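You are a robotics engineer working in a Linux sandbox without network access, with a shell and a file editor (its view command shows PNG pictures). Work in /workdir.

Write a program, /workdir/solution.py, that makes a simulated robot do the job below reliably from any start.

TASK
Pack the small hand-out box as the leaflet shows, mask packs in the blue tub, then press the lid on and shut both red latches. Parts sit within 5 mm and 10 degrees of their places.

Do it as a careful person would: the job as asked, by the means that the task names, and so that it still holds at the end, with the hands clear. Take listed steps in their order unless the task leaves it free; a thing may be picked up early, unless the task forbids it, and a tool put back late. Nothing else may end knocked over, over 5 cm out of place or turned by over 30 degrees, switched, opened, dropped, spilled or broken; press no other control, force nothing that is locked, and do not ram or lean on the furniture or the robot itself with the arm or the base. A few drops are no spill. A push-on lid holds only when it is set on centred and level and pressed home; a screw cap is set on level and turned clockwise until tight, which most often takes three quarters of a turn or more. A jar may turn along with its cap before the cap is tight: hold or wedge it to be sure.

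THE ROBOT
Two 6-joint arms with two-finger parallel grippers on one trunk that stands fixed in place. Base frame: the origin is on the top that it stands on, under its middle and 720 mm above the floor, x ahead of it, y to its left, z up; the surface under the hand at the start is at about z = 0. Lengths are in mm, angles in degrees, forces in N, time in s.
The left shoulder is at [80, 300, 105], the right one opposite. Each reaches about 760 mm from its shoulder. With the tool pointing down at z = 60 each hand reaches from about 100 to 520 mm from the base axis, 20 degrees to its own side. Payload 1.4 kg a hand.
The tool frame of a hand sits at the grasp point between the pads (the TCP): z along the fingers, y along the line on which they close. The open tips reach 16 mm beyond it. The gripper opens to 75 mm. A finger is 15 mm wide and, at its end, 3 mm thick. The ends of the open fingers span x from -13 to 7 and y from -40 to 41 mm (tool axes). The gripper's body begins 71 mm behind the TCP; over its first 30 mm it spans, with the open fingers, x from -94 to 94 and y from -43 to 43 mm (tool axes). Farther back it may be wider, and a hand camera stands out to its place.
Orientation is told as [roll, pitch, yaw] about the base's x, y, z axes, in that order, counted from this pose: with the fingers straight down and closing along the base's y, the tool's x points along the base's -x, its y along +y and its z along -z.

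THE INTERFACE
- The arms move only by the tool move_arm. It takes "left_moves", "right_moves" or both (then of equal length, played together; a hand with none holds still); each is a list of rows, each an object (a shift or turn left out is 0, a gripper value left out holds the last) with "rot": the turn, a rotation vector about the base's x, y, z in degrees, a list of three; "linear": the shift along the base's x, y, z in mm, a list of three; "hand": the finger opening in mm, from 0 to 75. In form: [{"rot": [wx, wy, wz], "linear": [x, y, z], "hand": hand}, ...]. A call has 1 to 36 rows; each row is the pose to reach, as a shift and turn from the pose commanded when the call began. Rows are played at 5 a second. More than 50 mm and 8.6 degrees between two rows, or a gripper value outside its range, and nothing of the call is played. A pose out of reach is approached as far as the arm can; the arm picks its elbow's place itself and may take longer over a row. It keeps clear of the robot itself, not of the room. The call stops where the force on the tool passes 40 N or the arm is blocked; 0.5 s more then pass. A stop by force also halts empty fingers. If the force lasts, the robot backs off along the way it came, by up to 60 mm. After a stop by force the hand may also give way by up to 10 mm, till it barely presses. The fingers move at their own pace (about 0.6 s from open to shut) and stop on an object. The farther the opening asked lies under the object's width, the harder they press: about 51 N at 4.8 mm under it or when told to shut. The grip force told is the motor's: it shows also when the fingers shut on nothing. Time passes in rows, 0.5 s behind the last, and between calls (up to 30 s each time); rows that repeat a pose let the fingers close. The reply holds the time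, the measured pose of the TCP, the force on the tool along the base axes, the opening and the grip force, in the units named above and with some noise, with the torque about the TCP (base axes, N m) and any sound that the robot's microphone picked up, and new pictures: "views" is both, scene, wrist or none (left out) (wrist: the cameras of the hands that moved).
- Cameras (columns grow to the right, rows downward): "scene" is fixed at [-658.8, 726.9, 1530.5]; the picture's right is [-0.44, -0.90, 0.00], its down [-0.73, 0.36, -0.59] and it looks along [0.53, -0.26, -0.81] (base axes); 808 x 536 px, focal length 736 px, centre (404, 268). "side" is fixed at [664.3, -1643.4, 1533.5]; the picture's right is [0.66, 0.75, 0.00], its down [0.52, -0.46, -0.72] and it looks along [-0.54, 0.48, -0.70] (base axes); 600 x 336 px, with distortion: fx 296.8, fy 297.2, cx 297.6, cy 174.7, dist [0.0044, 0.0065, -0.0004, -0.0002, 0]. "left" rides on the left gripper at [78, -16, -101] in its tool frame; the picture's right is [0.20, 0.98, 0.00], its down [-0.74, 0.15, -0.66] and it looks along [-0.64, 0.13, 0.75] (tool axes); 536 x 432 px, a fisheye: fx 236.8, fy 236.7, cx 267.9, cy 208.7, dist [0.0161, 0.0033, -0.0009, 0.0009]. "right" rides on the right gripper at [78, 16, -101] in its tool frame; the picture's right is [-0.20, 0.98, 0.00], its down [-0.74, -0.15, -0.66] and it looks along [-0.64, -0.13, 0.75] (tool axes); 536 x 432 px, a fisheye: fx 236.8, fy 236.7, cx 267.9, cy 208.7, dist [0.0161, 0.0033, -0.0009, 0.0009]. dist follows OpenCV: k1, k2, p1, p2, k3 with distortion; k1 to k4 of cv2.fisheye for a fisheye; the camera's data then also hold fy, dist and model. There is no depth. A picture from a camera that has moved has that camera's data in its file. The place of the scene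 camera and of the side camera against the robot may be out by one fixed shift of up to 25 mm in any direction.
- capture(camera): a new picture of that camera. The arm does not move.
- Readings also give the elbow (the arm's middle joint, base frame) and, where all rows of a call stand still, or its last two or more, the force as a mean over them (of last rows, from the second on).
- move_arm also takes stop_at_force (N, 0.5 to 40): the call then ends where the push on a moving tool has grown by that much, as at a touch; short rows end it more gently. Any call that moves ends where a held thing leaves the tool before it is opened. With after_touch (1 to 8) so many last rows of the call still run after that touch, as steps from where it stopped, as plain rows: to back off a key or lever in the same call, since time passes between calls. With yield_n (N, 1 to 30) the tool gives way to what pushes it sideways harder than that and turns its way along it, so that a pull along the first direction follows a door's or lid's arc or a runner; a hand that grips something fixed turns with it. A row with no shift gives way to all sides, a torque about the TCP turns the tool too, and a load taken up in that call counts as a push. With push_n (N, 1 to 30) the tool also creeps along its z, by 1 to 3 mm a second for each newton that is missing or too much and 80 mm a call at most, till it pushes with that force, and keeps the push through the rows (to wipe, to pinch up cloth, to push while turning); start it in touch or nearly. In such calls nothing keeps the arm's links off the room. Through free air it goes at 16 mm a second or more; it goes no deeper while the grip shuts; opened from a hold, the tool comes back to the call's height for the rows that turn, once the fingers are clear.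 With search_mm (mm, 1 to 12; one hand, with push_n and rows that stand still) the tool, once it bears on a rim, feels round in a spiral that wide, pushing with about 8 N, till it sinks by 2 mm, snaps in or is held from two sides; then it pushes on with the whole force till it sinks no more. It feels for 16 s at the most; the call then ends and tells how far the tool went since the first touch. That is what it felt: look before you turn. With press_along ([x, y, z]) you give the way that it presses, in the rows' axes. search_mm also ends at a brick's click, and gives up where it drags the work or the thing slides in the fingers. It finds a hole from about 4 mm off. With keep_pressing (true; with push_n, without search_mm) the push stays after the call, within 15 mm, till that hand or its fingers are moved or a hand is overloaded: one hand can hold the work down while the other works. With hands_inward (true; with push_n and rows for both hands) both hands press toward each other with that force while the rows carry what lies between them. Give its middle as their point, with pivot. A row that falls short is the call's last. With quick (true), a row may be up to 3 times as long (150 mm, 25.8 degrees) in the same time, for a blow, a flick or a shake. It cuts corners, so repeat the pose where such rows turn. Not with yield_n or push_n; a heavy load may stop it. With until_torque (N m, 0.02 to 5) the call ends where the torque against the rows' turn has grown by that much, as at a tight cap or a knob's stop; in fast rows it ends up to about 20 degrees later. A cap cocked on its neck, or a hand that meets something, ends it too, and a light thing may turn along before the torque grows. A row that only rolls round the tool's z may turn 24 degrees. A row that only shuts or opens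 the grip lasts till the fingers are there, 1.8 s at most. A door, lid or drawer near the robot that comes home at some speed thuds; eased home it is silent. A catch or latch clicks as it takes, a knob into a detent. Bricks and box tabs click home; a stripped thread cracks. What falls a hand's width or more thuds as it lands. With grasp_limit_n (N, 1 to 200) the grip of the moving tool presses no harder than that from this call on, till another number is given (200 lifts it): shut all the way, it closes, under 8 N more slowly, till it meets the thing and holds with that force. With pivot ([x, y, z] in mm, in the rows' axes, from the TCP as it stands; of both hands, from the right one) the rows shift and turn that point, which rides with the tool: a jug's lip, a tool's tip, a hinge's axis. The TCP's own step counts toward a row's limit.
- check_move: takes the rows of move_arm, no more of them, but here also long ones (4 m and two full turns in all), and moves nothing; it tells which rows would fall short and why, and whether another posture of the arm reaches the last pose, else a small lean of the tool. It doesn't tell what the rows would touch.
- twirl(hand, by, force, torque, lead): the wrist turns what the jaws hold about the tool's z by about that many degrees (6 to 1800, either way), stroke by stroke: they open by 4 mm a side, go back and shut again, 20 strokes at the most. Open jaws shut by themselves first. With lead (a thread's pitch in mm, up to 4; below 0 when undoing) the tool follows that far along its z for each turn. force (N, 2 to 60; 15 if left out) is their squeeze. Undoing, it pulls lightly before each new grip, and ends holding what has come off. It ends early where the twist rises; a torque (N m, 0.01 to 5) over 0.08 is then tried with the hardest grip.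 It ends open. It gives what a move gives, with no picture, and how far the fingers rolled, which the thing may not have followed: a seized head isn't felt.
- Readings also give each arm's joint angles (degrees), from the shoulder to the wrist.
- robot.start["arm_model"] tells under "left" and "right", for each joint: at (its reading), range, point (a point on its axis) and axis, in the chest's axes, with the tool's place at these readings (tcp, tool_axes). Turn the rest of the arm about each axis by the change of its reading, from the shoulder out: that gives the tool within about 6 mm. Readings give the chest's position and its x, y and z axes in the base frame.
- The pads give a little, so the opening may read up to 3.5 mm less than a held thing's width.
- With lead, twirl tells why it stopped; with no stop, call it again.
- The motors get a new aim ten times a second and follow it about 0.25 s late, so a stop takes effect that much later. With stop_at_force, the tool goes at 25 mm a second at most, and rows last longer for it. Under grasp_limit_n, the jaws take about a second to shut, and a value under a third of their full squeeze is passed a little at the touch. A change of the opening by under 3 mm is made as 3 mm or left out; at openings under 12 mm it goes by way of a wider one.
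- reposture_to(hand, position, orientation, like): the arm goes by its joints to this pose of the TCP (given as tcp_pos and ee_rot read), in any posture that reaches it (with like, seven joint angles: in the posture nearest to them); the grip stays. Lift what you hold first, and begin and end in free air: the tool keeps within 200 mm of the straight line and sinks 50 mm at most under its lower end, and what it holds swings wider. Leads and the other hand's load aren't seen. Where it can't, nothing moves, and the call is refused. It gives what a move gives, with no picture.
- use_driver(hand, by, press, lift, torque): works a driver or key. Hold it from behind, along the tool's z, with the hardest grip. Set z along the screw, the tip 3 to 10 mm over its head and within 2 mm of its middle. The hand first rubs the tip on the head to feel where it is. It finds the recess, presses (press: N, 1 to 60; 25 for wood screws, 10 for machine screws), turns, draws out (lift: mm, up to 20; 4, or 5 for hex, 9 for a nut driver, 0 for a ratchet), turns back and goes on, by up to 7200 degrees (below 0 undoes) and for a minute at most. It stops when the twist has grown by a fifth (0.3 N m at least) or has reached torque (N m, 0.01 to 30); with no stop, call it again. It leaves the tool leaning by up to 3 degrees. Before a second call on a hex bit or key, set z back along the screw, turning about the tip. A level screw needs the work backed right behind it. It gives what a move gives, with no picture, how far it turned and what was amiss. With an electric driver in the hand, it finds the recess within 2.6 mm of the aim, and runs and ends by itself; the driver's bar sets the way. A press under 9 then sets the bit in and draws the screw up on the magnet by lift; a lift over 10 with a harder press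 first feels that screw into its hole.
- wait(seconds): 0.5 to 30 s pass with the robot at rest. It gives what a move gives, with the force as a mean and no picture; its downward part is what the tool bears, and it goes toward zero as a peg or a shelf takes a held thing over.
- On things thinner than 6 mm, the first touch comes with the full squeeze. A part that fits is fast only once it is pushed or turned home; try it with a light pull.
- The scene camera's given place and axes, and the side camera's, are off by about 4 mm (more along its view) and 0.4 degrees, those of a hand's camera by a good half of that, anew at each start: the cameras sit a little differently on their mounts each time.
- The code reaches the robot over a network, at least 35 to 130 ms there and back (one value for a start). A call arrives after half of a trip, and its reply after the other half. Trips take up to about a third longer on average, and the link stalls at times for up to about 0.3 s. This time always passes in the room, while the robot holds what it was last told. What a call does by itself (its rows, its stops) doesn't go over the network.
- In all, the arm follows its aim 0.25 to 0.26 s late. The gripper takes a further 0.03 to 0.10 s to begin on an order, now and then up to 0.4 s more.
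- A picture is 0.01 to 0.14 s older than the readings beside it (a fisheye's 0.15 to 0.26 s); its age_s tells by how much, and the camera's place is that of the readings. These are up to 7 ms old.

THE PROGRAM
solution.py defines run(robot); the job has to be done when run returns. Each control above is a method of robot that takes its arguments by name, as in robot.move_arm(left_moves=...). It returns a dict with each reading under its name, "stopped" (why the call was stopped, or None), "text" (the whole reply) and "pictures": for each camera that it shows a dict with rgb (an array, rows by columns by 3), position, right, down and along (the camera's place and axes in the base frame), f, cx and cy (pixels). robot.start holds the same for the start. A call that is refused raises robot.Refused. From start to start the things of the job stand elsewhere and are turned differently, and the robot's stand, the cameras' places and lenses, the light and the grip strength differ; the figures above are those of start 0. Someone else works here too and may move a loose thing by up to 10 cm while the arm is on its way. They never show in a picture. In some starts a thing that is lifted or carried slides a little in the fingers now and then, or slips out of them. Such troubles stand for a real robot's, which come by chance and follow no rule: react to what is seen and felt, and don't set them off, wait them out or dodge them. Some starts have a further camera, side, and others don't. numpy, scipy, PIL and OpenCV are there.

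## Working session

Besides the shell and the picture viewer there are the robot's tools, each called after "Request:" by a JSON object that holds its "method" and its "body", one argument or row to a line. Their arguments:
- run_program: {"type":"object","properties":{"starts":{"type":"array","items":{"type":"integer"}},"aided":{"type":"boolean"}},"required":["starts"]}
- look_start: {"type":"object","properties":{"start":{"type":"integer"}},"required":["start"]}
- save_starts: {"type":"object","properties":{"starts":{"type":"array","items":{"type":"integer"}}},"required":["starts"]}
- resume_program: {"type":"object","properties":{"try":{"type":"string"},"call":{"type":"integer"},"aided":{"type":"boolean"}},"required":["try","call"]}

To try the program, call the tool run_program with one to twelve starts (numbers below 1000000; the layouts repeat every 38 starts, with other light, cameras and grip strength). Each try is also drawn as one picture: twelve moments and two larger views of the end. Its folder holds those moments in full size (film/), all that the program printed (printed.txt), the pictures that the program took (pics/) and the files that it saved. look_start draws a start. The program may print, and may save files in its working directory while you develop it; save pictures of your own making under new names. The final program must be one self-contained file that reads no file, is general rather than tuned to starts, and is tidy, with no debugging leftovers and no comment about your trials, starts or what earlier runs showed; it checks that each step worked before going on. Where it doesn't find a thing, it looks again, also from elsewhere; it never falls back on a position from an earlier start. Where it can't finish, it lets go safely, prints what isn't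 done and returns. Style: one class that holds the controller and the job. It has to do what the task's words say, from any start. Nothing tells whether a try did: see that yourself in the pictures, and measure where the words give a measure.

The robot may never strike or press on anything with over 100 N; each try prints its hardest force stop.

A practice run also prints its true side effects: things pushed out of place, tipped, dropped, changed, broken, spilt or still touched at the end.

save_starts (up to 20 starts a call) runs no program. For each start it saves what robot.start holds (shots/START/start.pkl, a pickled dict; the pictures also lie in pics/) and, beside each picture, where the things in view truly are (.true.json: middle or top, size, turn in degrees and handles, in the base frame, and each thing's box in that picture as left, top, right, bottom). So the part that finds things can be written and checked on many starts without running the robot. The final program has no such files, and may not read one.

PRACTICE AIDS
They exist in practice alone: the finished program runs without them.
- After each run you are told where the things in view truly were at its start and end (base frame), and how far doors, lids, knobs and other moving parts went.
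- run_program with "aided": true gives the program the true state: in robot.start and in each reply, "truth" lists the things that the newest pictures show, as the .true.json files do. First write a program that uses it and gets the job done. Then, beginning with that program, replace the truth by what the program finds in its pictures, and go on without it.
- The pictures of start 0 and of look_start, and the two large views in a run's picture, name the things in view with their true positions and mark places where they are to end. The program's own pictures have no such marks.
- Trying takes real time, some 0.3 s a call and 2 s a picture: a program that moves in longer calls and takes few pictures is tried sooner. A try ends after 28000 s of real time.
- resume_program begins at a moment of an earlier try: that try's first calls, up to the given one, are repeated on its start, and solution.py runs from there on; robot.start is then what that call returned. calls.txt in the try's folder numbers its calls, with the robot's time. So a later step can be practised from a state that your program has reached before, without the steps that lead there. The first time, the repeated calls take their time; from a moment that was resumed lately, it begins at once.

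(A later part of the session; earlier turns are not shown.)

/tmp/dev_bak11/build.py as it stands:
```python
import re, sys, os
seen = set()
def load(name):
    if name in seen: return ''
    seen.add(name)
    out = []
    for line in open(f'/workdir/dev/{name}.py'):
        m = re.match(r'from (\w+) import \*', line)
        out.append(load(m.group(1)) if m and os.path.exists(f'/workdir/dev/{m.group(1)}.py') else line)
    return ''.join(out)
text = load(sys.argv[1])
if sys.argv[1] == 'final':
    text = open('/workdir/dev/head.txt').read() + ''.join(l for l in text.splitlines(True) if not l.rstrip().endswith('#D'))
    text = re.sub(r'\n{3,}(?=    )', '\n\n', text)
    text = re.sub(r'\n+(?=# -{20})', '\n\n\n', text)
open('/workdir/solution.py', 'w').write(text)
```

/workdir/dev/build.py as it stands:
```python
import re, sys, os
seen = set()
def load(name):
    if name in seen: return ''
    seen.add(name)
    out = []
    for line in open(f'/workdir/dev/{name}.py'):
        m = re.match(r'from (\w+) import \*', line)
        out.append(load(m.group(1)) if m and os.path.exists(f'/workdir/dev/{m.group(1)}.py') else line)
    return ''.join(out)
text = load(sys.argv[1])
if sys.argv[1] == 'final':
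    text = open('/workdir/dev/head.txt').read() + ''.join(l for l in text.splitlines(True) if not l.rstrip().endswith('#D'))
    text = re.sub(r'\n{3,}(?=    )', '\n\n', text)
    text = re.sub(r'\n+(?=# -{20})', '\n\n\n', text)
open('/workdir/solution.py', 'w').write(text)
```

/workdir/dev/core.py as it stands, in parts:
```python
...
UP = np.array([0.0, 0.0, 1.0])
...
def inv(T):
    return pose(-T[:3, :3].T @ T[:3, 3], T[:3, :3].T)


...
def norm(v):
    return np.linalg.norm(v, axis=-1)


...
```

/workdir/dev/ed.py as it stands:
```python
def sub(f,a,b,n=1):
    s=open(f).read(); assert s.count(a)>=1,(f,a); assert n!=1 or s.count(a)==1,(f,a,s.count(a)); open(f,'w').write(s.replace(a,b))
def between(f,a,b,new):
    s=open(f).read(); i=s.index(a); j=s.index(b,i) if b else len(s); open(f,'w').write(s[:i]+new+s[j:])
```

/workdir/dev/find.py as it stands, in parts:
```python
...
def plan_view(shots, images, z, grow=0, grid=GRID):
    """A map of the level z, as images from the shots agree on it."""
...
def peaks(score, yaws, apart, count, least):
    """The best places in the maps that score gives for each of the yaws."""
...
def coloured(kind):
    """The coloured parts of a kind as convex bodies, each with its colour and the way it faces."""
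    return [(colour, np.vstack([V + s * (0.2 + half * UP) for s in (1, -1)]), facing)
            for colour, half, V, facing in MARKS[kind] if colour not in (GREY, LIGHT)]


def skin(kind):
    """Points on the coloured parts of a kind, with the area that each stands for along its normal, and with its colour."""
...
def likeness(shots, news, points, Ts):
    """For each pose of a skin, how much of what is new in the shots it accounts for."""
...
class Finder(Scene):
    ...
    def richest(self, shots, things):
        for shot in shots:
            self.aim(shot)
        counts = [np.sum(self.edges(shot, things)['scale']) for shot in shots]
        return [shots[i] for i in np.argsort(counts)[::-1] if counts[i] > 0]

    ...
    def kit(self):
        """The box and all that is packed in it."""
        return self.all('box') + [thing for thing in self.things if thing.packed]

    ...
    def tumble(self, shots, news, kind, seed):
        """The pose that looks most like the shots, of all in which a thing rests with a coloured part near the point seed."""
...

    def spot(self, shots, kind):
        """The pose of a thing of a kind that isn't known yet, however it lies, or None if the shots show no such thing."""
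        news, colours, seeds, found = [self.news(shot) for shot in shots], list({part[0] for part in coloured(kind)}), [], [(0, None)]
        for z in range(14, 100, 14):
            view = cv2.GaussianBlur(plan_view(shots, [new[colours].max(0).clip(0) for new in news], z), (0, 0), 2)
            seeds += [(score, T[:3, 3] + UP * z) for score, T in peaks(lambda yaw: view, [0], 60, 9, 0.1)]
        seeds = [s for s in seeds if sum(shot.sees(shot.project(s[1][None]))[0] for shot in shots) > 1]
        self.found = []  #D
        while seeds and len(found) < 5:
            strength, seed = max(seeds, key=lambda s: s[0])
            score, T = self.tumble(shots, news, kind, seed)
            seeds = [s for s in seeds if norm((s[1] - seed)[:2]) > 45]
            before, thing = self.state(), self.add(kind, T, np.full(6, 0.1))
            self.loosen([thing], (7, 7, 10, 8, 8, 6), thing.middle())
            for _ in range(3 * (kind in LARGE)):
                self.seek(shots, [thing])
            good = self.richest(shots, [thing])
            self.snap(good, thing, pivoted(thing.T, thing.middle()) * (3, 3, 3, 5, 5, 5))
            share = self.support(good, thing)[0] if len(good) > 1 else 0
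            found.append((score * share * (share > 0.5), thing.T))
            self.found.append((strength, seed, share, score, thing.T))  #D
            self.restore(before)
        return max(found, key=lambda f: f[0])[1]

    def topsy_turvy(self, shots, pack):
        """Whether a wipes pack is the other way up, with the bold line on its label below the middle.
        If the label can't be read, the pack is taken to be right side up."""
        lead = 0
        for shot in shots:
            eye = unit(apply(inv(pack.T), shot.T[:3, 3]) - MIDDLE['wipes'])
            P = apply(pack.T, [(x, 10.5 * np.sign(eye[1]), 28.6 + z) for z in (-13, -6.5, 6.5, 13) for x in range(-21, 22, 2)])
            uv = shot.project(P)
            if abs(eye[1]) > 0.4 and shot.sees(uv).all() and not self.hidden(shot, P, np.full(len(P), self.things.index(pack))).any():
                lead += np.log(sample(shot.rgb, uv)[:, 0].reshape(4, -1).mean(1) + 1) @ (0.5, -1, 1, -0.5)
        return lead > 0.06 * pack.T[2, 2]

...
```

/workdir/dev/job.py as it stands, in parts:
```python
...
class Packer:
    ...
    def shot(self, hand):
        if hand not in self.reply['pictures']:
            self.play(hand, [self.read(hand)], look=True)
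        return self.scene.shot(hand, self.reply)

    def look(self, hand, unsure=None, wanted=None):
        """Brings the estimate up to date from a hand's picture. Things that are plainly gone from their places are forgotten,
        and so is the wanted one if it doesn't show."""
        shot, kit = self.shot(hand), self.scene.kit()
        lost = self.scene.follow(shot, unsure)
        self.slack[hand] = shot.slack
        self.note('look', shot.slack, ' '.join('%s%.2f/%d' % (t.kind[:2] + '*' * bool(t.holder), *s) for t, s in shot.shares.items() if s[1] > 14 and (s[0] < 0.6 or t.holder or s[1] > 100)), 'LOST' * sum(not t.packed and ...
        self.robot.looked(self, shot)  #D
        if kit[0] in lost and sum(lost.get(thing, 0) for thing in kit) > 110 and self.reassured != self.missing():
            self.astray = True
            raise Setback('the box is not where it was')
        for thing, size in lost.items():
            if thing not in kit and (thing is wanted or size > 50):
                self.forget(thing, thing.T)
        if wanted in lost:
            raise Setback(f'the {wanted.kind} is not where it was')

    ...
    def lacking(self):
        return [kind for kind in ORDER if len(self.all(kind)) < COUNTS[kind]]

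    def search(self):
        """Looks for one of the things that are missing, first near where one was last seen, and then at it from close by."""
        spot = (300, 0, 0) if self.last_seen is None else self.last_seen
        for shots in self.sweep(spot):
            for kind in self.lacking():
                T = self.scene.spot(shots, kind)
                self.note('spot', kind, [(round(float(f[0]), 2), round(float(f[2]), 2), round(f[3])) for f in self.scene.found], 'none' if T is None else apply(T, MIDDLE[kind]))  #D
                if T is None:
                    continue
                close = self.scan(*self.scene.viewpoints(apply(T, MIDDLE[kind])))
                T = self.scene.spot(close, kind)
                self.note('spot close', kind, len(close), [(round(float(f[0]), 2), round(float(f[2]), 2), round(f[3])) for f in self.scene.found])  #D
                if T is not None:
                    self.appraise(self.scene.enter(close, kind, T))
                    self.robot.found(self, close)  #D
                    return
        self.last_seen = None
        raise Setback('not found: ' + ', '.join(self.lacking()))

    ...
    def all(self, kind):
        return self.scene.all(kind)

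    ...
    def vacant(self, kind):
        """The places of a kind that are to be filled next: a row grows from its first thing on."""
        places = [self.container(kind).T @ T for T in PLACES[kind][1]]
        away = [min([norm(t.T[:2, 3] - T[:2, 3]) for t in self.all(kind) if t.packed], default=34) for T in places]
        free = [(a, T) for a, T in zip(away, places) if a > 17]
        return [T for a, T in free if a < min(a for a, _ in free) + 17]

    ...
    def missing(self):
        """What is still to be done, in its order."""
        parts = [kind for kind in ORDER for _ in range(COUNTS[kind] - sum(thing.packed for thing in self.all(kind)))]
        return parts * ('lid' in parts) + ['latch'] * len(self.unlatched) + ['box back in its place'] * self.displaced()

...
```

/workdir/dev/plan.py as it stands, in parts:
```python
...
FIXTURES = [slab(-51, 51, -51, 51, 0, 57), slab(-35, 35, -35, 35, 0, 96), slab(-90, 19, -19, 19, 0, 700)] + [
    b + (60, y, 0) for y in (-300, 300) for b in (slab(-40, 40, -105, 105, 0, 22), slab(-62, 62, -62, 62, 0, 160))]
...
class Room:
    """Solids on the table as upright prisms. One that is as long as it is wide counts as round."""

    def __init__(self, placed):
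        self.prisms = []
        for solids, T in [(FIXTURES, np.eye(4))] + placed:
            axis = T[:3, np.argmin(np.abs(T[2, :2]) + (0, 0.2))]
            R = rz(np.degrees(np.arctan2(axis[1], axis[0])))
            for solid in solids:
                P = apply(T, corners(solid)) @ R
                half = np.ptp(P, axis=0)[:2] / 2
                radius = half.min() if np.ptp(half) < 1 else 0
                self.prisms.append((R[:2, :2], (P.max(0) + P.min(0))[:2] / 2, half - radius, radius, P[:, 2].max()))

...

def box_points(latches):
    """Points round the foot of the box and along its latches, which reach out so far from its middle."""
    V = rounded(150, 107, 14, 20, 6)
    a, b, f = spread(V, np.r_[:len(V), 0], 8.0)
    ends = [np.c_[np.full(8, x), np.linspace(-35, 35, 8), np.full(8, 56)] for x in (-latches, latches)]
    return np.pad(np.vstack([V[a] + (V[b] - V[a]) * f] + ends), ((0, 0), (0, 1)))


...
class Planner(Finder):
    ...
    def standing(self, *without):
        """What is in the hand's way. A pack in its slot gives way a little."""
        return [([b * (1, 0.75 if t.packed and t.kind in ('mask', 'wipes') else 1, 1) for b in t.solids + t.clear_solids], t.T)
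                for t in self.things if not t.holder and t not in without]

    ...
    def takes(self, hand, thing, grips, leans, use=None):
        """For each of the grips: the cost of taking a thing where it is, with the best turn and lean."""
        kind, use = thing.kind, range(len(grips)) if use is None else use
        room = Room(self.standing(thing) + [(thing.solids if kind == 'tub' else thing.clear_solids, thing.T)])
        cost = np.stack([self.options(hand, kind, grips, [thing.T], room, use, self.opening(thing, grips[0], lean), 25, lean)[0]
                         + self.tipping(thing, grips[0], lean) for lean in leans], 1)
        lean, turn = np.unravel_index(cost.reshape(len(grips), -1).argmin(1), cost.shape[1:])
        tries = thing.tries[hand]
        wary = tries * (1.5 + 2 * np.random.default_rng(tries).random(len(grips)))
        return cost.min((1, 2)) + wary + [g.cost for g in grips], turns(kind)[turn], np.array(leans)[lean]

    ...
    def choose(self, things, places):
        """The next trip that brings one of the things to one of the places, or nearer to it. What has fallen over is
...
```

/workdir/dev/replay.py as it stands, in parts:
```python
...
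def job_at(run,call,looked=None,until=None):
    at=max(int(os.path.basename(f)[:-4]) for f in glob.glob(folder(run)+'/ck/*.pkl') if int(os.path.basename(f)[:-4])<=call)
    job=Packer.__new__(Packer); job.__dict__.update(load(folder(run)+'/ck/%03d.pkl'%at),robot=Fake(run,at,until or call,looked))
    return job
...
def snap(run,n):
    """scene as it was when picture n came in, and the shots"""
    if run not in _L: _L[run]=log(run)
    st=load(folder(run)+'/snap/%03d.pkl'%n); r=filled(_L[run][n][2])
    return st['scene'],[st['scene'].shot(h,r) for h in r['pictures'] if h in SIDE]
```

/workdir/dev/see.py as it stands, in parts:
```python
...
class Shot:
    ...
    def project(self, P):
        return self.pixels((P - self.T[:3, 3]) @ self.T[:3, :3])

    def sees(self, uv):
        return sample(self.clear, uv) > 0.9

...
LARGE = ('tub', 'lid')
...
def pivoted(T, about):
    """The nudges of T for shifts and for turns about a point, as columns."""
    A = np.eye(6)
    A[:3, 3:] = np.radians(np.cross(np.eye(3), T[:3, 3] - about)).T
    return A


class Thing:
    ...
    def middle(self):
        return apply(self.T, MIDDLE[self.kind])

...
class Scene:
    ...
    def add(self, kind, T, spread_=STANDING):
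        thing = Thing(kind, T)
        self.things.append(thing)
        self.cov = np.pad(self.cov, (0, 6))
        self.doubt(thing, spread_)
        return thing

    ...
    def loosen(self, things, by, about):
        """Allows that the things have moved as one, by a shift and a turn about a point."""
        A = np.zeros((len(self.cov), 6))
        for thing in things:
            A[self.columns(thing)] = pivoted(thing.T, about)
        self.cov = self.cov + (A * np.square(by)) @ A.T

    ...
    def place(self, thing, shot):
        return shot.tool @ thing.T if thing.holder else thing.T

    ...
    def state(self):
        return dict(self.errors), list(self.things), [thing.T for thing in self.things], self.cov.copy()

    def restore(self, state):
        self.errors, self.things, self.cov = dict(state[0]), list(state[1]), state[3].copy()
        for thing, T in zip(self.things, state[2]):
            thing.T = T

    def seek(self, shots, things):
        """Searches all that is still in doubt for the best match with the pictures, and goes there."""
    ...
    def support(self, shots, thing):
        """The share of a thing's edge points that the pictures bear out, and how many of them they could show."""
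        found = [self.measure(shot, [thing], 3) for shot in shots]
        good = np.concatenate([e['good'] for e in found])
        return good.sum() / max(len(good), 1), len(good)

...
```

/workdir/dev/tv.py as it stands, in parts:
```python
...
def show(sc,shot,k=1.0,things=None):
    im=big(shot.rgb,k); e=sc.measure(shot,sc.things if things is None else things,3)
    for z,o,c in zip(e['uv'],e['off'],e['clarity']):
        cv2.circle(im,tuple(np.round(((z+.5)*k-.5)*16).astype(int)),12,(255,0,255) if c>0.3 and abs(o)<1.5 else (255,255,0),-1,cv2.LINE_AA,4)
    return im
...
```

```bash
cd /workdir/dev; cat > e1.py <<'E'
from ed import *
sub('plan.py','''    def __init__(self, placed):
        self.prisms = []
        for solids, T in [(FIXTURES, np.eye(4))] + placed:''','''    def __init__(self, placed, fixtures=FIXTURES):
        self.prisms = []
        for solids, T in [(fixtures, np.eye(4))] + placed:''')
sub('plan.py','''def box_points(latches):''','''class RoomRound(Room):
    """The room round a thing that is to be taken. Its own solids keep their shape however it is tilted."""

    def __init__(self, placed, solids, T):
        super().__init__(placed)
        self.own, self.T = Room([], solids), T

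    def clearance(self, Ts, points, enough=12.0):
        out = super().clearance(Ts, points, enough)
        return np.minimum(out, self.own.clearance(inv(self.T) @ Ts, points, enough)) if self.own.prisms else out


def box_points(latches):''')
sub('plan.py',"room = Room(self.standing(thing) + [(thing.solids if kind == 'tub' else thing.clear_solids, thing.T)])",
 "room = RoomRound(self.standing(thing), thing.solids if kind == 'tub' else thing.clear_solids, thing.T)")
between('find.py','    def spot(self, shots, kind):','    def topsy_turvy','''    def bear_out(self, shots, kind, T):
        """The pose near T in which a thing's edges match the shots best, and the share of them that do."""
        before, thing = self.state(), self.add(kind, T, np.full(6, 0.1))
        self.loosen([thing], (7, 7, 10, 8, 8, 6), thing.middle())
        for _ in range(3 * (kind in LARGE)):
            self.seek(shots, [thing])
        good = self.richest(shots, [thing])
        self.snap(good, thing, pivoted(thing.T, thing.middle()) * (3, 3, 3, 5, 5, 5))
        share = self.support(good, thing)[0] if len(good) > 1 else 0
        self.restore(before)
        return thing.T, share

    def spot(self, shots, kind, guess=None):
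        """The pose of a thing of a kind that isn't known yet, however it lies, or None if the shots show no such thing."""
        news, colours, seeds = [self.news(shot) for shot in shots], list({part[0] for part in coloured(kind)}), []
        for z in range(14, 100, 14):
            view = cv2.GaussianBlur(plan_view(shots, [new[colours].max(0).clip(0) for new in news], z), (0, 0), 2)
            seeds += [(score, T[:3, 3] + UP * z) for score, T in peaks(lambda yaw: view, [0], 60, 9, 0.1)]
        seeds = [s for s in seeds if sum(shot.sees(shot.project(s[1][None]))[0] for shot in shots) > 1]
        rough, found = [], [(0, None)]
        while seeds and len(rough) < 4:
            seed = max(seeds, key=lambda s: s[0])[1]
            rough.append(self.tumble(shots, news, kind, seed))
            seeds = [s for s in seeds if norm((s[1] - seed)[:2]) > 45]
        if guess is not None:
            rough.append((likeness(shots, news, skin(kind), guess[None])[0], guess))
        self.found = []  #D
        for score, T in rough:
            T, share = self.bear_out(shots, kind, T)
            found.append((score * share * (share > 0.5), T))
            self.found.append((0, 0, share, score, T))  #D
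        return max(found, key=lambda f: f[0])[1]

''')
sub('job.py','T = self.scene.spot(close, kind)','T = self.scene.spot(close, kind, T)')
sub('job.py','''        if kit[0] in lost and sum(lost.get(thing, 0) for thing in kit) > 110 and self.reassured != self.missing():
''','''        covered = self.missing()[0] in set(LARGE) & set(self.lacking())
        if kit[0] in lost and sum(lost.get(thing, 0) for thing in kit) > 110 and not covered and self.reassured != self.missing():
''')
sub('job.py','''        and so is the wanted one if it doesn't show."""''','''        and so is the wanted one if it doesn't show. While a large thing is missing, it may be what covers the box."""''')
E
PYTHONPATH=. python3 e1.py; cat > t81.py <<'E'
from replay import *
for run,call in (('049_start170',35),('049_start171',46)):
    job=job_at(run,call); sc=job.scene; tub=job.all('tub')[0]
    c=sc.choose([tub],job.vacant('tub')); print(run,c.cost,c.hand,c.lean,c.grip and (c.grip.at,c.grip.tilt),c.place is not None and c.place[:3,3])
E
python3 t81.py; grep -n "self.look(" job.py
```

```text
049_start170 5.861740339175288 right 12 (array([54.,  0., 37.]), np.int64(0)) [ 361.4 -109.3    4.2]
049_start171 5.1605865237775665 left 0 (array([54.,  0., 37.]), np.int64(0)) [274.4 219.    4.1]
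259:                self.look(hand)
373:        self.look(hand, wanted=thing)
376:        self.look(hand, wanted=thing)
409:        self.look(hand)
538:        self.look(hand, unsure=thing)
621:        self.look(hand)
670:        self.look(hand)
```

```bash
cd /workdir/dev; cat > e1.py <<'E'
from ed import *
sub('job.py',"covered = self.missing()[0] in set(LARGE) & set(self.lacking())","covered = set(self.missing()[:1]) & set(LARGE) & set(self.lacking())")
E
PYTHONPATH=. python3 e1.py; echo '{"minutes":25,"stop":"latch","order":["lid"],"drops":{"lid":[[0,[0.55,1.0]],[0,[0.3,1.0]]]}}' > conf.json; python3 build.py devrun
```

```text
(no output)
```

Request:
{"method": "run_program", "body": {
  "starts": [173,167,168,169,170,171,174,176]
}}

```text
start 173: the program ran to its end; ended at 290 s after 67 calls; force stops 1, the hardest at 40 N; side effects: none; picture: runs/050_start173/film.png
truly, at the start (base frame, mm): hand-out box middle [340.0, 200.0, 38.0], turned -90.0 degrees; mask tub middle [586.0, 233.0, 22.0], turned 53.0 degrees; face mask pack middle [318.0, 402.0, 28.0], turned -6.0 degrees; pocket wipes pack middle [307.0, -314.0, 28.0], turned -15.0 degrees; pocket gel bottle middle [316.0, -174.0, 33.0], turned 138.0 degrees; face mask pack middle [306.0, 767.0, 28.0], turned -56.0 degrees; pocket wipes pack middle [316.0, -90.0, 28.0], turned -116.0 degrees; pocket gel bottle middle [378.0, -185.0, 33.0], turned -37.0 degrees; face mask pack middle [245.0, 542.0, 28.0], turned -7.0 degrees; pocket wipes pack middle [495.0, -162.0, 28.0], turned 70.0 degrees; pocket gel bottle middle [442.0, -77.0, 33.0], turned -179.0 degrees; face mask pack middle [384.0, 513.0, 28.0], turned -33.0 degrees; pocket wipes pack middle [182.0, -206.0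, 28.0], turned 160.0 degrees; pocket gel bottle middle [402.0, 3.0, 33.0], turned -111.0 degrees; face mask pack middle [359.0, 653.0, 28.0], turned -143.0 degrees; pocket wipes pack middle [172.0, -45.0, 28.0], turned -86.0 degrees
truly, at the end (base frame, mm): hand-out box middle [340.0, 201.0, 38.0], turned -90.0 degrees; mask tub middle [586.0, 233.0, 22.0], turned 53.0 degrees; face mask pack middle [317.0, 402.0, 28.0], turned -5.0 degrees; pocket wipes pack middle [307.0, -314.0, 28.0], turned -15.0 degrees; pocket gel bottle middle [316.0, -174.0, 33.0], turned 138.0 degrees; face mask pack middle [306.0, 767.0, 28.0], turned -56.0 degrees; pocket wipes pack middle [316.0, -90.0, 28.0], turned -116.0 degrees; pocket gel bottle middle [378.0, -185.0, 33.0], turned -37.0 degrees; face mask pack middle [245.0, 542.0, 28.0], turned -7.0 degrees; pocket wipes pack middle [495.0, -162.0, 28.0], turned 70.0 degrees; pocket gel bottle middle [442.0, -77.0, 33.0], turned -179.0 degrees; face mask pack middle [384.0, 513.0, 28.0], turned -33.0 degrees; pocket wipes pack middle [182.0, -206.0, 28.0], turned 160.0 degrees; pocket gel bottle middle [402.0, 3.0, 33.0], turned -111.0 degrees; face mask pack middle [359.0, 653.0, 28.0], turned -143.0 degrees; pocket wipes pack middle [172.0, -45.0, 28.0], turned -86.0 degrees
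Setback: the lid is not where it was
Setback: the lid is not where it was
Setback: a lid slipped out of the fingers
stop

start 167: the program ran to its end; ended at 239 s after 61 calls; force stops 0; side effects: none; picture: runs/050_start167/film.png
truly, at the start (base frame, mm): hand-out box middle [297.0, 171.0, 38.0], turned -94.0 degrees; mask tub middle [585.0, 365.0, 22.0], turned 94.0 degrees; face mask pack middle [205.0, 659.0, 28.0], turned 15.0 degrees; pocket wipes pack middle [218.0, -106.0, 28.0], turned -140.0 degrees; pocket gel bottle middle [147.0, -239.0, 33.0], turned 61.0 degrees; face mask pack middle [349.0, 447.0, 28.0], turned -8.0 degrees; pocket wipes pack middle [488.0, -2.0, 28.0], turned -127.0 degrees; pocket gel bottle middle [571.0, 165.0, 33.0], turned 147.0 degrees; face mask pack middle [232.0, 402.0, 28.0], turned -44.0 degrees; pocket wipes pack middle [331.0, -163.0, 28.0], turned 8.0 degrees; pocket gel bottle middle [491.0, 138.0, 33.0], turned 81.0 degrees; face mask pack middle [380.0, 391.0, 28.0], turned -8.0 degrees; pocket wipes pack middle [227.0, -357.0, 28.0], turned 174.0 degrees; pocket gel bottle middle [326.0, -97.0, 33.0], turned -84.0 degrees; face mask pack middle [255.0, 573.0, 28.0], turned 121.0 degrees; pocket wipes pack middle [344.0, -337.0, 28.0], turned 32.0 degrees
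truly, at the end (base frame, mm): hand-out box middle [296.0, 172.0, 38.0], turned -95.0 degrees; mask tub middle [586.0, 365.0, 22.0], turned 94.0 degrees; face mask pack middle [205.0, 659.0, 28.0], turned 15.0 degrees; pocket wipes pack middle [218.0, -106.0, 28.0], turned -140.0 degrees; pocket gel bottle middle [147.0, -239.0, 33.0], turned 61.0 degrees; face mask pack middle [349.0, 447.0, 28.0], turned -8.0 degrees; pocket wipes pack middle [488.0, -2.0, 28.0], turned -127.0 degrees; pocket gel bottle middle [571.0, 165.0, 33.0], turned 147.0 degrees; face mask pack middle [232.0, 402.0, 28.0], turned -44.0 degrees; pocket wipes pack middle [331.0, -163.0, 28.0], turned 8.0 degrees; pocket gel bottle middle [491.0, 138.0, 33.0], turned 81.0 degrees; face mask pack middle [380.0, 391.0, 28.0], turned -8.0 degrees; pocket wipes pack middle [227.0, -357.0, 28.0], turned 174.0 degrees; pocket gel bottle middle [326.0, -97.0, 33.0], turned -84.0 degrees; face mask pack middle [255.0, 573.0, 28.0], turned 121.0 degrees; pocket wipes pack middle [344.0, -337.0, 28.0], turned 32.0 degrees
Setback: a lid slipped out of the fingers
Setback: a lid slipped out of the fingers
stop

start 168: the program ran to its end; ended at 275 s after 70 calls; force stops 0; side effects: none; picture: runs/050_start168/film.png
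truly, at the start (base frame, mm): hand-out box middle [316.0, 125.0, 38.0], turned -104.0 degrees; mask tub middle [569.0, 137.0, 22.0], turned 178.0 degrees; face mask pack middle [358.0, 344.0, 28.0], turned -3.0 degrees; pocket wipes pack middle [453.0, -180.0, 28.0], turned -70.0 degrees; pocket gel bottle middle [535.0, -34.0, 33.0], turned -101.0 degrees; face mask pack middle [408.0, 469.0, 28.0], turned 69.0 degrees; pocket wipes pack middle [343.0, -185.0, 28.0], turned 15.0 degrees; pocket gel bottle middle [520.0, -224.0, 33.0], turned 117.0 degrees; face mask pack middle [139.0, 416.0, 28.0], turned -48.0 degrees; pocket wipes pack middle [498.0, -97.0, 28.0], turned -3.0 degrees; pocket gel bottle middle [536.0, -366.0, 33.0], turned -76.0 degrees; face mask pack middle [378.0, 623.0, 28.0], turned 30.0 degrees; pocket wipes pack middle [432.0, -295.0, 28.0], turned -20.0 degrees; pocket gel bottle middle [164.0, -116.0, 33.0], turned 70.0 degrees; face mask pack middle [267.0, 443.0, 28.0], turned 28.0 degrees; pocket wipes pack middle [265.0, -337.0, 28.0], turned -54.0 degrees
truly, at the end (base frame, mm): hand-out box middle [316.0, 126.0, 38.0], turned -105.0 degrees; mask tub middle [569.0, 137.0, 22.0], turned 178.0 degrees; face mask pack middle [358.0, 344.0, 28.0], turned -3.0 degrees; pocket wipes pack middle [453.0, -180.0, 28.0], turned -70.0 degrees; pocket gel bottle middle [535.0, -34.0, 33.0], turned -101.0 degrees; face mask pack middle [408.0, 469.0, 28.0], turned 69.0 degrees; pocket wipes pack middle [343.0, -185.0, 28.0], turned 15.0 degrees; pocket gel bottle middle [520.0, -224.0, 33.0], turned 117.0 degrees; face mask pack middle [139.0, 416.0, 28.0], turned -48.0 degrees; pocket wipes pack middle [498.0, -97.0, 28.0], turned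 -3.0 degrees; pocket gel bottle middle [536.0, -366.0, 33.0], turned -76.0 degrees; face mask pack middle [378.0, 623.0, 28.0], turned 30.0 degrees; pocket wipes pack middle [432.0, -295.0, 28.0], turned -20.0 degrees; pocket gel bottle middle [164.0, -116.0, 33.0], turned 70.0 degrees; face mask pack middle [267.0, 443.0, 28.0], turned 28.0 degrees; pocket wipes pack middle [265.0, -337.0, 28.0], turned -54.0 degrees
Setback: a lid slipped out of the fingers
Setback: a lid slipped out of the fingers
stop

start 169: the program ran to its end; ended at 249 s after 62 calls; force stops 0; side effects: none; picture: runs/050_start169/film.png
truly, at the start (base frame, mm): hand-out box middle [334.0, -9.0, 38.0], turned -99.0 degrees; mask tub middle [602.0, 55.0, 22.0], turned -121.0 degrees; face mask pack middle [357.0, 246.0, 28.0], turned 108.0 degrees; pocket wipes pack middle [237.0, -522.0, 28.0], turned -164.0 degrees; pocket gel bottle middle [543.0, -77.0, 33.0], turned 162.0 degrees; face mask pack middle [190.0, 219.0, 28.0], turned -6.0 degrees; pocket wipes pack middle [410.0, -298.0, 28.0], turned 32.0 degrees; pocket gel bottle middle [520.0, -199.0, 33.0], turned -159.0 degrees; face mask pack middle [340.0, 386.0, 28.0], turned 170.0 degrees; pocket wipes pack middle [514.0, -384.0, 28.0], turned -118.0 degrees; pocket gel bottle middle [377.0, -222.0, 33.0], turned 22.0 degrees; face mask pack middle [367.0, 475.0, 28.0], turned -108.0 degrees; pocket wipes pack middle [301.0, -413.0, 28.0], turned -177.0 degrees; pocket gel bottle middle [246.0, -310.0, 33.0], turned 151.0 degrees; face mask pack middle [205.0, 487.0, 28.0], turned 148.0 degrees; pocket wipes pack middle [443.0, -510.0, 28.0], turned 85.0 degrees
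truly, at the end (base frame, mm): hand-out box middle [335.0, -11.0, 38.0], turned -100.0 degrees; mask tub middle [602.0, 55.0, 22.0], turned -121.0 degrees; face mask pack middle [357.0, 246.0, 28.0], turned 108.0 degrees; pocket wipes pack middle [237.0, -522.0, 28.0], turned -164.0 degrees; pocket gel bottle middle [543.0, -77.0, 33.0], turned 162.0 degrees; face mask pack middle [190.0, 219.0, 28.0], turned -6.0 degrees; pocket wipes pack middle [410.0, -298.0, 28.0], turned 32.0 degrees; pocket gel bottle middle [520.0, -199.0, 33.0], turned -159.0 degrees; face mask pack middle [340.0, 386.0, 28.0], turned 170.0 degrees; pocket wipes pack middle [514.0, -384.0, 28.0], turned -118.0 degrees; pocket gel bottle middle [377.0, -222.0, 33.0], turned 22.0 degrees; face mask pack middle [367.0, 475.0, 28.0], turned -108.0 degrees; pocket wipes pack middle [301.0, -413.0, 28.0], turned -177.0 degrees; pocket gel bottle middle [246.0, -310.0, 33.0], turned 151.0 degrees; face mask pack middle [205.0, 487.0, 28.0], turned 148.0 degrees; pocket wipes pack middle [443.0, -510.0, 28.0], turned 85.0 degrees
Setback: a lid slipped out of the fingers
Setback: a lid slipped out of the fingers
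stop

start 170: the program ran to its end; ended at 235 s after 57 calls; force stops 0; side effects: none; picture: runs/050_start170/film.png
truly, at the start (base frame, mm): hand-out box middle [280.0, -106.0, 38.0], turned 178.0 degrees; mask tub middle [642.0, -19.0, 22.0], turned 173.0 degrees; face mask pack middle [351.0, 76.0, 28.0], turned 20.0 degrees; pocket wipes pack middle [385.0, -373.0, 28.0], turned 169.0 degrees; pocket gel bottle middle [307.0, -284.0, 33.0], turned -13.0 degrees; face mask pack middle [277.0, 199.0, 28.0], turned 5.0 degrees; pocket wipes pack middle [126.0, -485.0, 28.0], turned -131.0 degrees; pocket gel bottle middle [509.0, -292.0, 33.0], turned -56.0 degrees; face mask pack middle [338.0, 243.0, 28.0], turned 0.0 degrees; pocket wipes pack middle [513.0, -180.0, 28.0], turned 79.0 degrees; pocket gel bottle middle [538.0, -499.0, 33.0], turned -89.0 degrees; face mask pack middle [343.0, 292.0, 28.0], turned -3.0 degrees; pocket wipes pack middle [221.0, -342.0, 28.0], turned -94.0 degrees; pocket gel bottle middle [518.0, -618.0, 33.0], turned -114.0 degrees; face mask pack middle [208.0, 311.0, 28.0], turned -173.0 degrees; pocket wipes pack middle [420.0, -613.0, 28.0], turned 54.0 degrees
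truly, at the end (base frame, mm): hand-out box middle [279.0, -108.0, 38.0], turned 178.0 degrees; mask tub middle [642.0, -19.0, 22.0], turned 173.0 degrees; face mask pack middle [362.0, 41.0, 9.0], turned 17.0 degrees; pocket wipes pack middle [385.0, -373.0, 28.0], turned 169.0 degrees; pocket gel bottle middle [307.0, -284.0, 33.0], turned -13.0 degrees; face mask pack middle [277.0, 199.0, 28.0], turned 5.0 degrees; pocket wipes pack middle [126.0, -485.0, 28.0], turned -131.0 degrees; pocket gel bottle middle [509.0, -292.0, 33.0], turned -56.0 degrees; face mask pack middle [338.0, 243.0, 28.0], turned 0.0 degrees; pocket wipes pack middle [513.0, -180.0, 28.0], turned 79.0 degrees; pocket gel bottle middle [538.0, -499.0, 33.0], turned -89.0 degrees; face mask pack middle [343.0, 292.0, 28.0], turned -3.0 degrees; pocket wipes pack middle [221.0, -342.0, 28.0], turned -94.0 degrees; pocket gel bottle middle [518.0, -618.0, 33.0], turned -114.0 degrees; face mask pack middle [208.0, 311.0, 28.0], turned -173.0 degrees; pocket wipes pack middle [420.0, -613.0, 28.0], turned 54.0 degrees
Setback: a lid slipped out of the fingers
Setback: a lid slipped out of the fingers
stop

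start 171: the program ran to its end; ended at 241 s after 63 calls; force stops 0; side effects: none; picture: runs/050_start171/film.png
truly, at the start (base frame, mm): hand-out box middle [264.0, 137.0, 38.0], turned -95.0 degrees; mask tub middle [565.0, 207.0, 22.0], turned 86.0 degrees; face mask pack middle [105.0, 438.0, 28.0], turned -69.0 degrees; pocket wipes pack middle [390.0, -119.0, 28.0], turned 109.0 degrees; pocket gel bottle middle [465.0, -14.0, 33.0], turned -8.0 degrees; face mask pack middle [326.0, 356.0, 28.0], turned 14.0 degrees; pocket wipes pack middle [260.0, -161.0, 28.0], turned -93.0 degrees; pocket gel bottle middle [433.0, 115.0, 33.0], turned 16.0 degrees; face mask pack middle [328.0, 425.0, 28.0], turned 25.0 degrees; pocket wipes pack middle [378.0, -267.0, 28.0], turned 106.0 degrees; pocket gel bottle middle [458.0, -221.0, 33.0], turned -42.0 degrees; face mask pack middle [401.0, 690.0, 28.0], turned -1.0 degrees; pocket wipes pack middle [322.0, -423.0, 28.0], turned -143.0 degrees; pocket gel bottle middle [449.0, -373.0, 33.0], turned 87.0 degrees; face mask pack middle [316.0, 542.0, 28.0], turned 40.0 degrees; pocket wipes pack middle [200.0, -321.0, 28.0], turned 115.0 degrees
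truly, at the end (base frame, mm): hand-out box middle [264.0, 139.0, 38.0], turned -95.0 degrees; mask tub middle [565.0, 207.0, 22.0], turned 86.0 degrees; face mask pack middle [105.0, 438.0, 28.0], turned -69.0 degrees; pocket wipes pack middle [390.0, -119.0, 28.0], turned 109.0 degrees; pocket gel bottle middle [465.0, -14.0, 33.0], turned -8.0 degrees; face mask pack middle [326.0, 356.0, 28.0], turned 14.0 degrees; pocket wipes pack middle [260.0, -161.0, 28.0], turned -93.0 degrees; pocket gel bottle middle [433.0, 115.0, 33.0], turned 16.0 degrees; face mask pack middle [328.0, 425.0, 28.0], turned 25.0 degrees; pocket wipes pack middle [378.0, -267.0, 28.0], turned 106.0 degrees; pocket gel bottle middle [458.0, -221.0, 33.0], turned -42.0 degrees; face mask pack middle [401.0, 690.0, 28.0], turned -1.0 degrees; pocket wipes pack middle [322.0, -423.0, 28.0], turned -143.0 degrees; pocket gel bottle middle [449.0, -373.0, 33.0], turned 87.0 degrees; face mask pack middle [316.0, 542.0, 28.0], turned 40.0 degrees; pocket wipes pack middle [200.0, -321.0, 28.0], turned 115.0 degrees
Setback: a lid slipped out of the fingers
Setback: a lid slipped out of the fingers
stop

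start 174: the program ran to its end; ended at 261 s after 63 calls; force stops 0; side effects: none; picture: runs/050_start174/film.png
truly, at the start (base frame, mm): hand-out box middle [247.0, -26.0, 38.0], turned 4.0 degrees; mask tub middle [618.0, 46.0, 22.0], turned -68.0 degrees; face mask pack middle [285.0, 261.0, 28.0], turned -25.0 degrees; pocket wipes pack middle [261.0, -225.0, 28.0], turned -81.0 degrees; pocket gel bottle middle [536.0, -152.0, 33.0], turned 143.0 degrees; face mask pack middle [290.0, 164.0, 28.0], turned 7.0 degrees; pocket wipes pack middle [414.0, -171.0, 28.0], turned 0.0 degrees; pocket gel bottle middle [499.0, -253.0, 33.0], turned 112.0 degrees; face mask pack middle [261.0, 341.0, 28.0], turned -11.0 degrees; pocket wipes pack middle [259.0, -520.0, 28.0], turned 177.0 degrees; pocket gel bottle middle [462.0, -94.0, 33.0], turned 29.0 degrees; face mask pack middle [349.0, 402.0, 28.0], turned 10.0 degrees; pocket wipes pack middle [428.0, -324.0, 28.0], turned 173.0 degrees; pocket gel bottle middle [381.0, -556.0, 33.0], turned 125.0 degrees; face mask pack middle [285.0, 522.0, 28.0], turned 131.0 degrees; pocket wipes pack middle [299.0, -394.0, 28.0], turned -16.0 degrees
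truly, at the end (base frame, mm): hand-out box middle [246.0, -27.0, 38.0], turned 4.0 degrees; mask tub middle [618.0, 44.0, 22.0], turned -68.0 degrees; face mask pack middle [273.0, 274.0, 28.0], turned -17.0 degrees; pocket wipes pack middle [261.0, -225.0, 28.0], turned -81.0 degrees; pocket gel bottle middle [536.0, -152.0, 33.0], turned 143.0 degrees; face mask pack middle [294.0, 127.0, 9.0], turned 3.0 degrees; pocket wipes pack middle [414.0, -171.0, 28.0], turned 0.0 degrees; pocket gel bottle middle [499.0, -253.0, 33.0], turned 112.0 degrees; face mask pack middle [261.0, 341.0, 28.0], turned -11.0 degrees; pocket wipes pack middle [259.0, -520.0, 28.0], turned 177.0 degrees; pocket gel bottle middle [462.0, -94.0, 33.0], turned 29.0 degrees; face mask pack middle [349.0, 402.0, 28.0], turned 10.0 degrees; pocket wipes pack middle [428.0, -324.0, 28.0], turned 173.0 degrees; pocket gel bottle middle [381.0, -556.0, 33.0], turned 125.0 degrees; face mask pack middle [285.0, 522.0, 28.0], turned 131.0 degrees; pocket wipes pack middle [299.0, -394.0, 28.0], turned -16.0 degrees
Setback: a lid slipped out of the fingers
Setback: a lid slipped out of the fingers
stop

start 176: the program ran to its end; ended at 300 s after 78 calls; force stops 0; side effects: none; picture: runs/050_start176/film.png
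truly, at the start (base frame, mm): hand-out box middle [277.0, 54.0, 38.0], turned -9.0 degrees; mask tub middle [602.0, 156.0, 22.0], turned -168.0 degrees; face mask pack middle [256.0, 272.0, 28.0], turned 169.0 degrees; pocket wipes pack middle [520.0, -31.0, 28.0], turned -30.0 degrees; pocket gel bottle middle [221.0, -119.0, 33.0], turned -69.0 degrees; face mask pack middle [330.0, 593.0, 28.0], turned -41.0 degrees; pocket wipes pack middle [499.0, -356.0, 28.0], turned 2.0 degrees; pocket gel bottle middle [449.0, -214.0, 33.0], turned -154.0 degrees; face mask pack middle [273.0, 358.0, 28.0], turned 25.0 degrees; pocket wipes pack middle [423.0, -461.0, 28.0], turned 165.0 degrees; pocket gel bottle middle [526.0, -221.0, 33.0], turned -14.0 degrees; face mask pack middle [167.0, 466.0, 28.0], turned -81.0 degrees; pocket wipes pack middle [322.0, -256.0, 28.0], turned 154.0 degrees; pocket gel bottle middle [245.0, -180.0, 33.0], turned -37.0 degrees; face mask pack middle [312.0, 500.0, 28.0], turned 36.0 degrees; pocket wipes pack middle [367.0, -337.0, 28.0], turned -170.0 degrees
truly, at the end (base frame, mm): hand-out box middle [276.0, 54.0, 38.0], turned -9.0 degrees; mask tub middle [602.0, 156.0, 22.0], turned -168.0 degrees; face mask pack middle [248.0, 201.0, 9.0], turned -176.0 degrees; pocket wipes pack middle [520.0, -31.0, 28.0], turned -30.0 degrees; pocket gel bottle middle [221.0, -119.0, 33.0], turned -69.0 degrees; face mask pack middle [330.0, 593.0, 28.0], turned -41.0 degrees; pocket wipes pack middle [499.0, -356.0, 28.0], turned 2.0 degrees; pocket gel bottle middle [449.0, -214.0, 33.0], turned -154.0 degrees; face mask pack middle [274.0, 362.0, 28.0], turned 20.0 degrees; pocket wipes pack middle [423.0, -461.0, 28.0], turned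 165.0 degrees; pocket gel bottle middle [526.0, -221.0, 33.0], turned -14.0 degrees; face mask pack middle [167.0, 466.0, 28.0], turned -81.0 degrees; pocket wipes pack middle [322.0, -256.0, 28.0], turned 154.0 degrees; pocket gel bottle middle [245.0, -180.0, 33.0], turned -37.0 degrees; face mask pack middle [312.0, 500.0, 28.0], turned 36.0 degrees; pocket wipes pack middle [367.0, -337.0, 28.0], turned -170.0 degrees
Setback: a lid slipped out of the fingers
Setback: a lid slipped out of the fingers
stop
```

```bash
cd /workdir/dev; grep -v "^[0-9]* [0-9]*    line\|TEXT \['stops\|changed by" ../runs/050_start173/notes.txt | cut -c1-165 | tail -62
```

```text
19 66 survey 950 ('box', [343.0, 200.0], -90) ('tub', [589.0, 233.0], 53) ('lid', [636.0, 585.0], 60) ('mask', [387.0, 514.0], 147) ('mask', [248.0, 543.0], 172) ('m
19 66 ==== lid left 4.4 lean 10 at [ 0.  0. 31.] [636.1 585.4] -> [ 0.   0.  70.2] 
21 91 look [0. 0. 0. 0. 0. 0.] li0.21/437 LOST
21 91 SETBACK the lid is not where it was 
22 95 look [-0.  -0.   0.2 -0.1  0.  -0. ] ma0.00/31 ma0.13/53 ma0.00/25 ma0.07/33 LOST
23 100 look [-0.1  0.1 -0.2 -0.  -0.1 -0. ] bo0.96/236 
23 100 spot lid [(0.0, 0.37, 773), (0.0, 0.36, 776), (0.0, 0.35, 772), (0.0, 0.2, 0)] none
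24 109 look [ 0.1 -0.  -0.   0.   0.  -0. ] bo0.98/253 
24 109 spot lid [(0.0, 0.33, 777), (0.0, 0.31, 786), (0.0, 0.32, 778), (0.0, 0.54, 426)] [634.3 584.5  13.9]
25 120 look [-0.1  0.1 -0.1 -0.  -0.1 -0.1]  
26 126 look [-0.  -0.1 -0.1  0.  -0.  -0. ]  
28 133 look [ 0.  -0.  -0.1  0.   0.   0. ]  
28 133 spot close lid 3 [(0.0, 0.8, 4181), (0.0, 0.77, 4189), (0.0, 0.75, 2279), (0.0, 0.79, 4004), (0.0, 0.81, 3059)]
28 FOUND lid [629.6 581.9  17.5] [0.0, 0.0, 1.0] 60 []
28 133 ==== lid left 4.3 lean 10 at [ 0.  0. 31.] [629.6 581.9] -> [ 0.  -0.  70.2] 
29 146 stop stopped in row 25 (left hand): the force on the tool passed its limit at 40 N (the re [ -7.3  -2.8 -25.1  -1.6   4.9  -0.4] [5.5, 3.2, 1.6]
31 153 look [0. 0. 0. 0. 0. 0.] li0.25/389 LOST
31 153 SETBACK the lid is not where it was 
32 157 look [-0.   0.   0.2 -0.  -0.  -0. ] ma0.21/46 ma0.00/26 ma0.12/40 
33 163 look [-0.  -0.1 -0.1  0.  -0.   0. ] bo0.96/228 
33 163 spot lid [(0.0, 0.38, 862), (0.0, 0.37, 868), (0.0, 0.37, 851), (0.0, 0.58, 614)] [595.  564.5  38.3]
34 172 look [-0.1  0.1 -0.  -0.  -0.1 -0. ]  
35 177 look [-0.  -0.1 -0.1  0.  -0.  -0. ]  
37 185 look [ 0.1  0.1 -0.1 -0.   0.   0. ]  
37 185 spot close lid 3 [(0.0, 0.92, 3947), (0.0, 0.93, 3937), (0.0, 0.93, 3931), (0.0, 0.93, 3942), (0.0, 0.75, 1407)]
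37 FOUND lid [629.4 581.2  17.5] [-0.0, 0.0, 1.0] 60 []
37 185 ==== lid left 4.3 lean 10 at [ 0.  0. 31.] [629.4 581.2] -> [ 0.   0.  70.2] 
38 196 look [-0.   0.1 -0.6 -0.  -0.1 -0. ] li0.79/448 
39 199 look [ 0.1  0.1 -0.   0.  -0.  -0. ] li0.89/517 
39 199    over [ 6.7  3.4  1.7  0.2 -0.6  0.3]
41 205    at [-0.8  1.1  0.8 -0.  -0.3  0. ]
42 206 grip 18.9 45.4
42 SETBACK injected lid 29
43 213 SLIPPED lid [449.7 205.8 144.8] set()
43 213 SETBACK a lid slipped out of the fingers 
44 217 look [-0.   0.   0.1 -0.   0.   0. ] bo0.66/248 
46 224 look [ 0.  -0.1  0.   0.   0.   0. ] bo0.75/251 tu0.59/86 
46 224 spot lid [(0.0, 0.9, 3196), (0.0, 0.92, 3204), (0.0, 0.92, 3162), (0.0, 0.92, 2956)] [446.1 213.4  88.3]
47 232 look [-0.1  0.   0.  -0.  -0.  -0. ] bo0.26/88 tu0.33/122 LOST
48 237 look [ 0.  0.  0. -0.  0. -0.] bo0.68/227 tu0.47/150 
50 245 look [-0.1  0.1  0.  -0.1 -0.  -0. ] bo0.65/237 tu0.54/154 
50 245 spot close lid 3 [(0.0, 0.82, 17946), (0.0, 0.84, 17803), (0.0, 0.67, 8683), (0.0, 0.26, 1566), (0.0, 0.84, 14972)]
50 FOUND lid [445.1 213.2  91.2] [-0.03, 0.08, 1.0] 94 []
50 245 ==== lid left 2.2 lean -10 at [ 0.  0. 31.] [443.7 212.6] -> [ 0.   0.  70.2] 
51 254 look [-0.1  0.1 -0.  -0.  -0.   0. ] li0.92/381 
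52 256 look [-0.1 -0.1  0.1  0.  -0.  -0. ] li0.93/397 
52 256    over [ 1.1 -0.2 -0.7  0.1 -0.  -0.3]
54 262    at [ 0.2 -0.3  0.9 -0.  -0.   0.3]
55 263 grip 18.9 45.9
56 266 look [-0.   0.   0.1 -0.  -0.   0. ] li*0.93/425 
56 266    in hand [ 1.1 -0.7  0.5  1.2  0.4  0. ] 17.7 
58 272 look [ 0.1 -0.  -0.2  0.   0.  -0. ] li*0.94/426 
58 272    in hand [-0.   0.   0.   0.1  0.1 -0. ] 17.7 
58 272    over [ 1.3 -1.5 21.6 -0.2 -0.1 -0.1]
60 278    lid at 0 [-0.6  0.2  0.5 -0.1 -0.   0.1]
61 280    press 7 0 [-5.   2.5  5.5] [-0.9 -0.5 -1.3  0.   0.4 -0. ]
62 282    press 11 0.4 [-4.2  2.   9.7] [-1.4  0.1 -1.6  0.   0.6  0. ]
63 283    press 15 0.7 [-1.9  0.3 14.2] [-1.9  0.3 -2.1  0.   0.7  0.1]
64 TEXT ['heard: snap', 'stops so far: 1, the hardest at 40 N']
64 285    press 19 0.9 [-2.7  1.  17. ] [-2.1  0.3 -3.5  0.1  1.1  0.2]
67 290 look [ 0.1  0.   0.  -0.   0.  -0. ]  
67 290    seen ([184], 0.89, 376)
```

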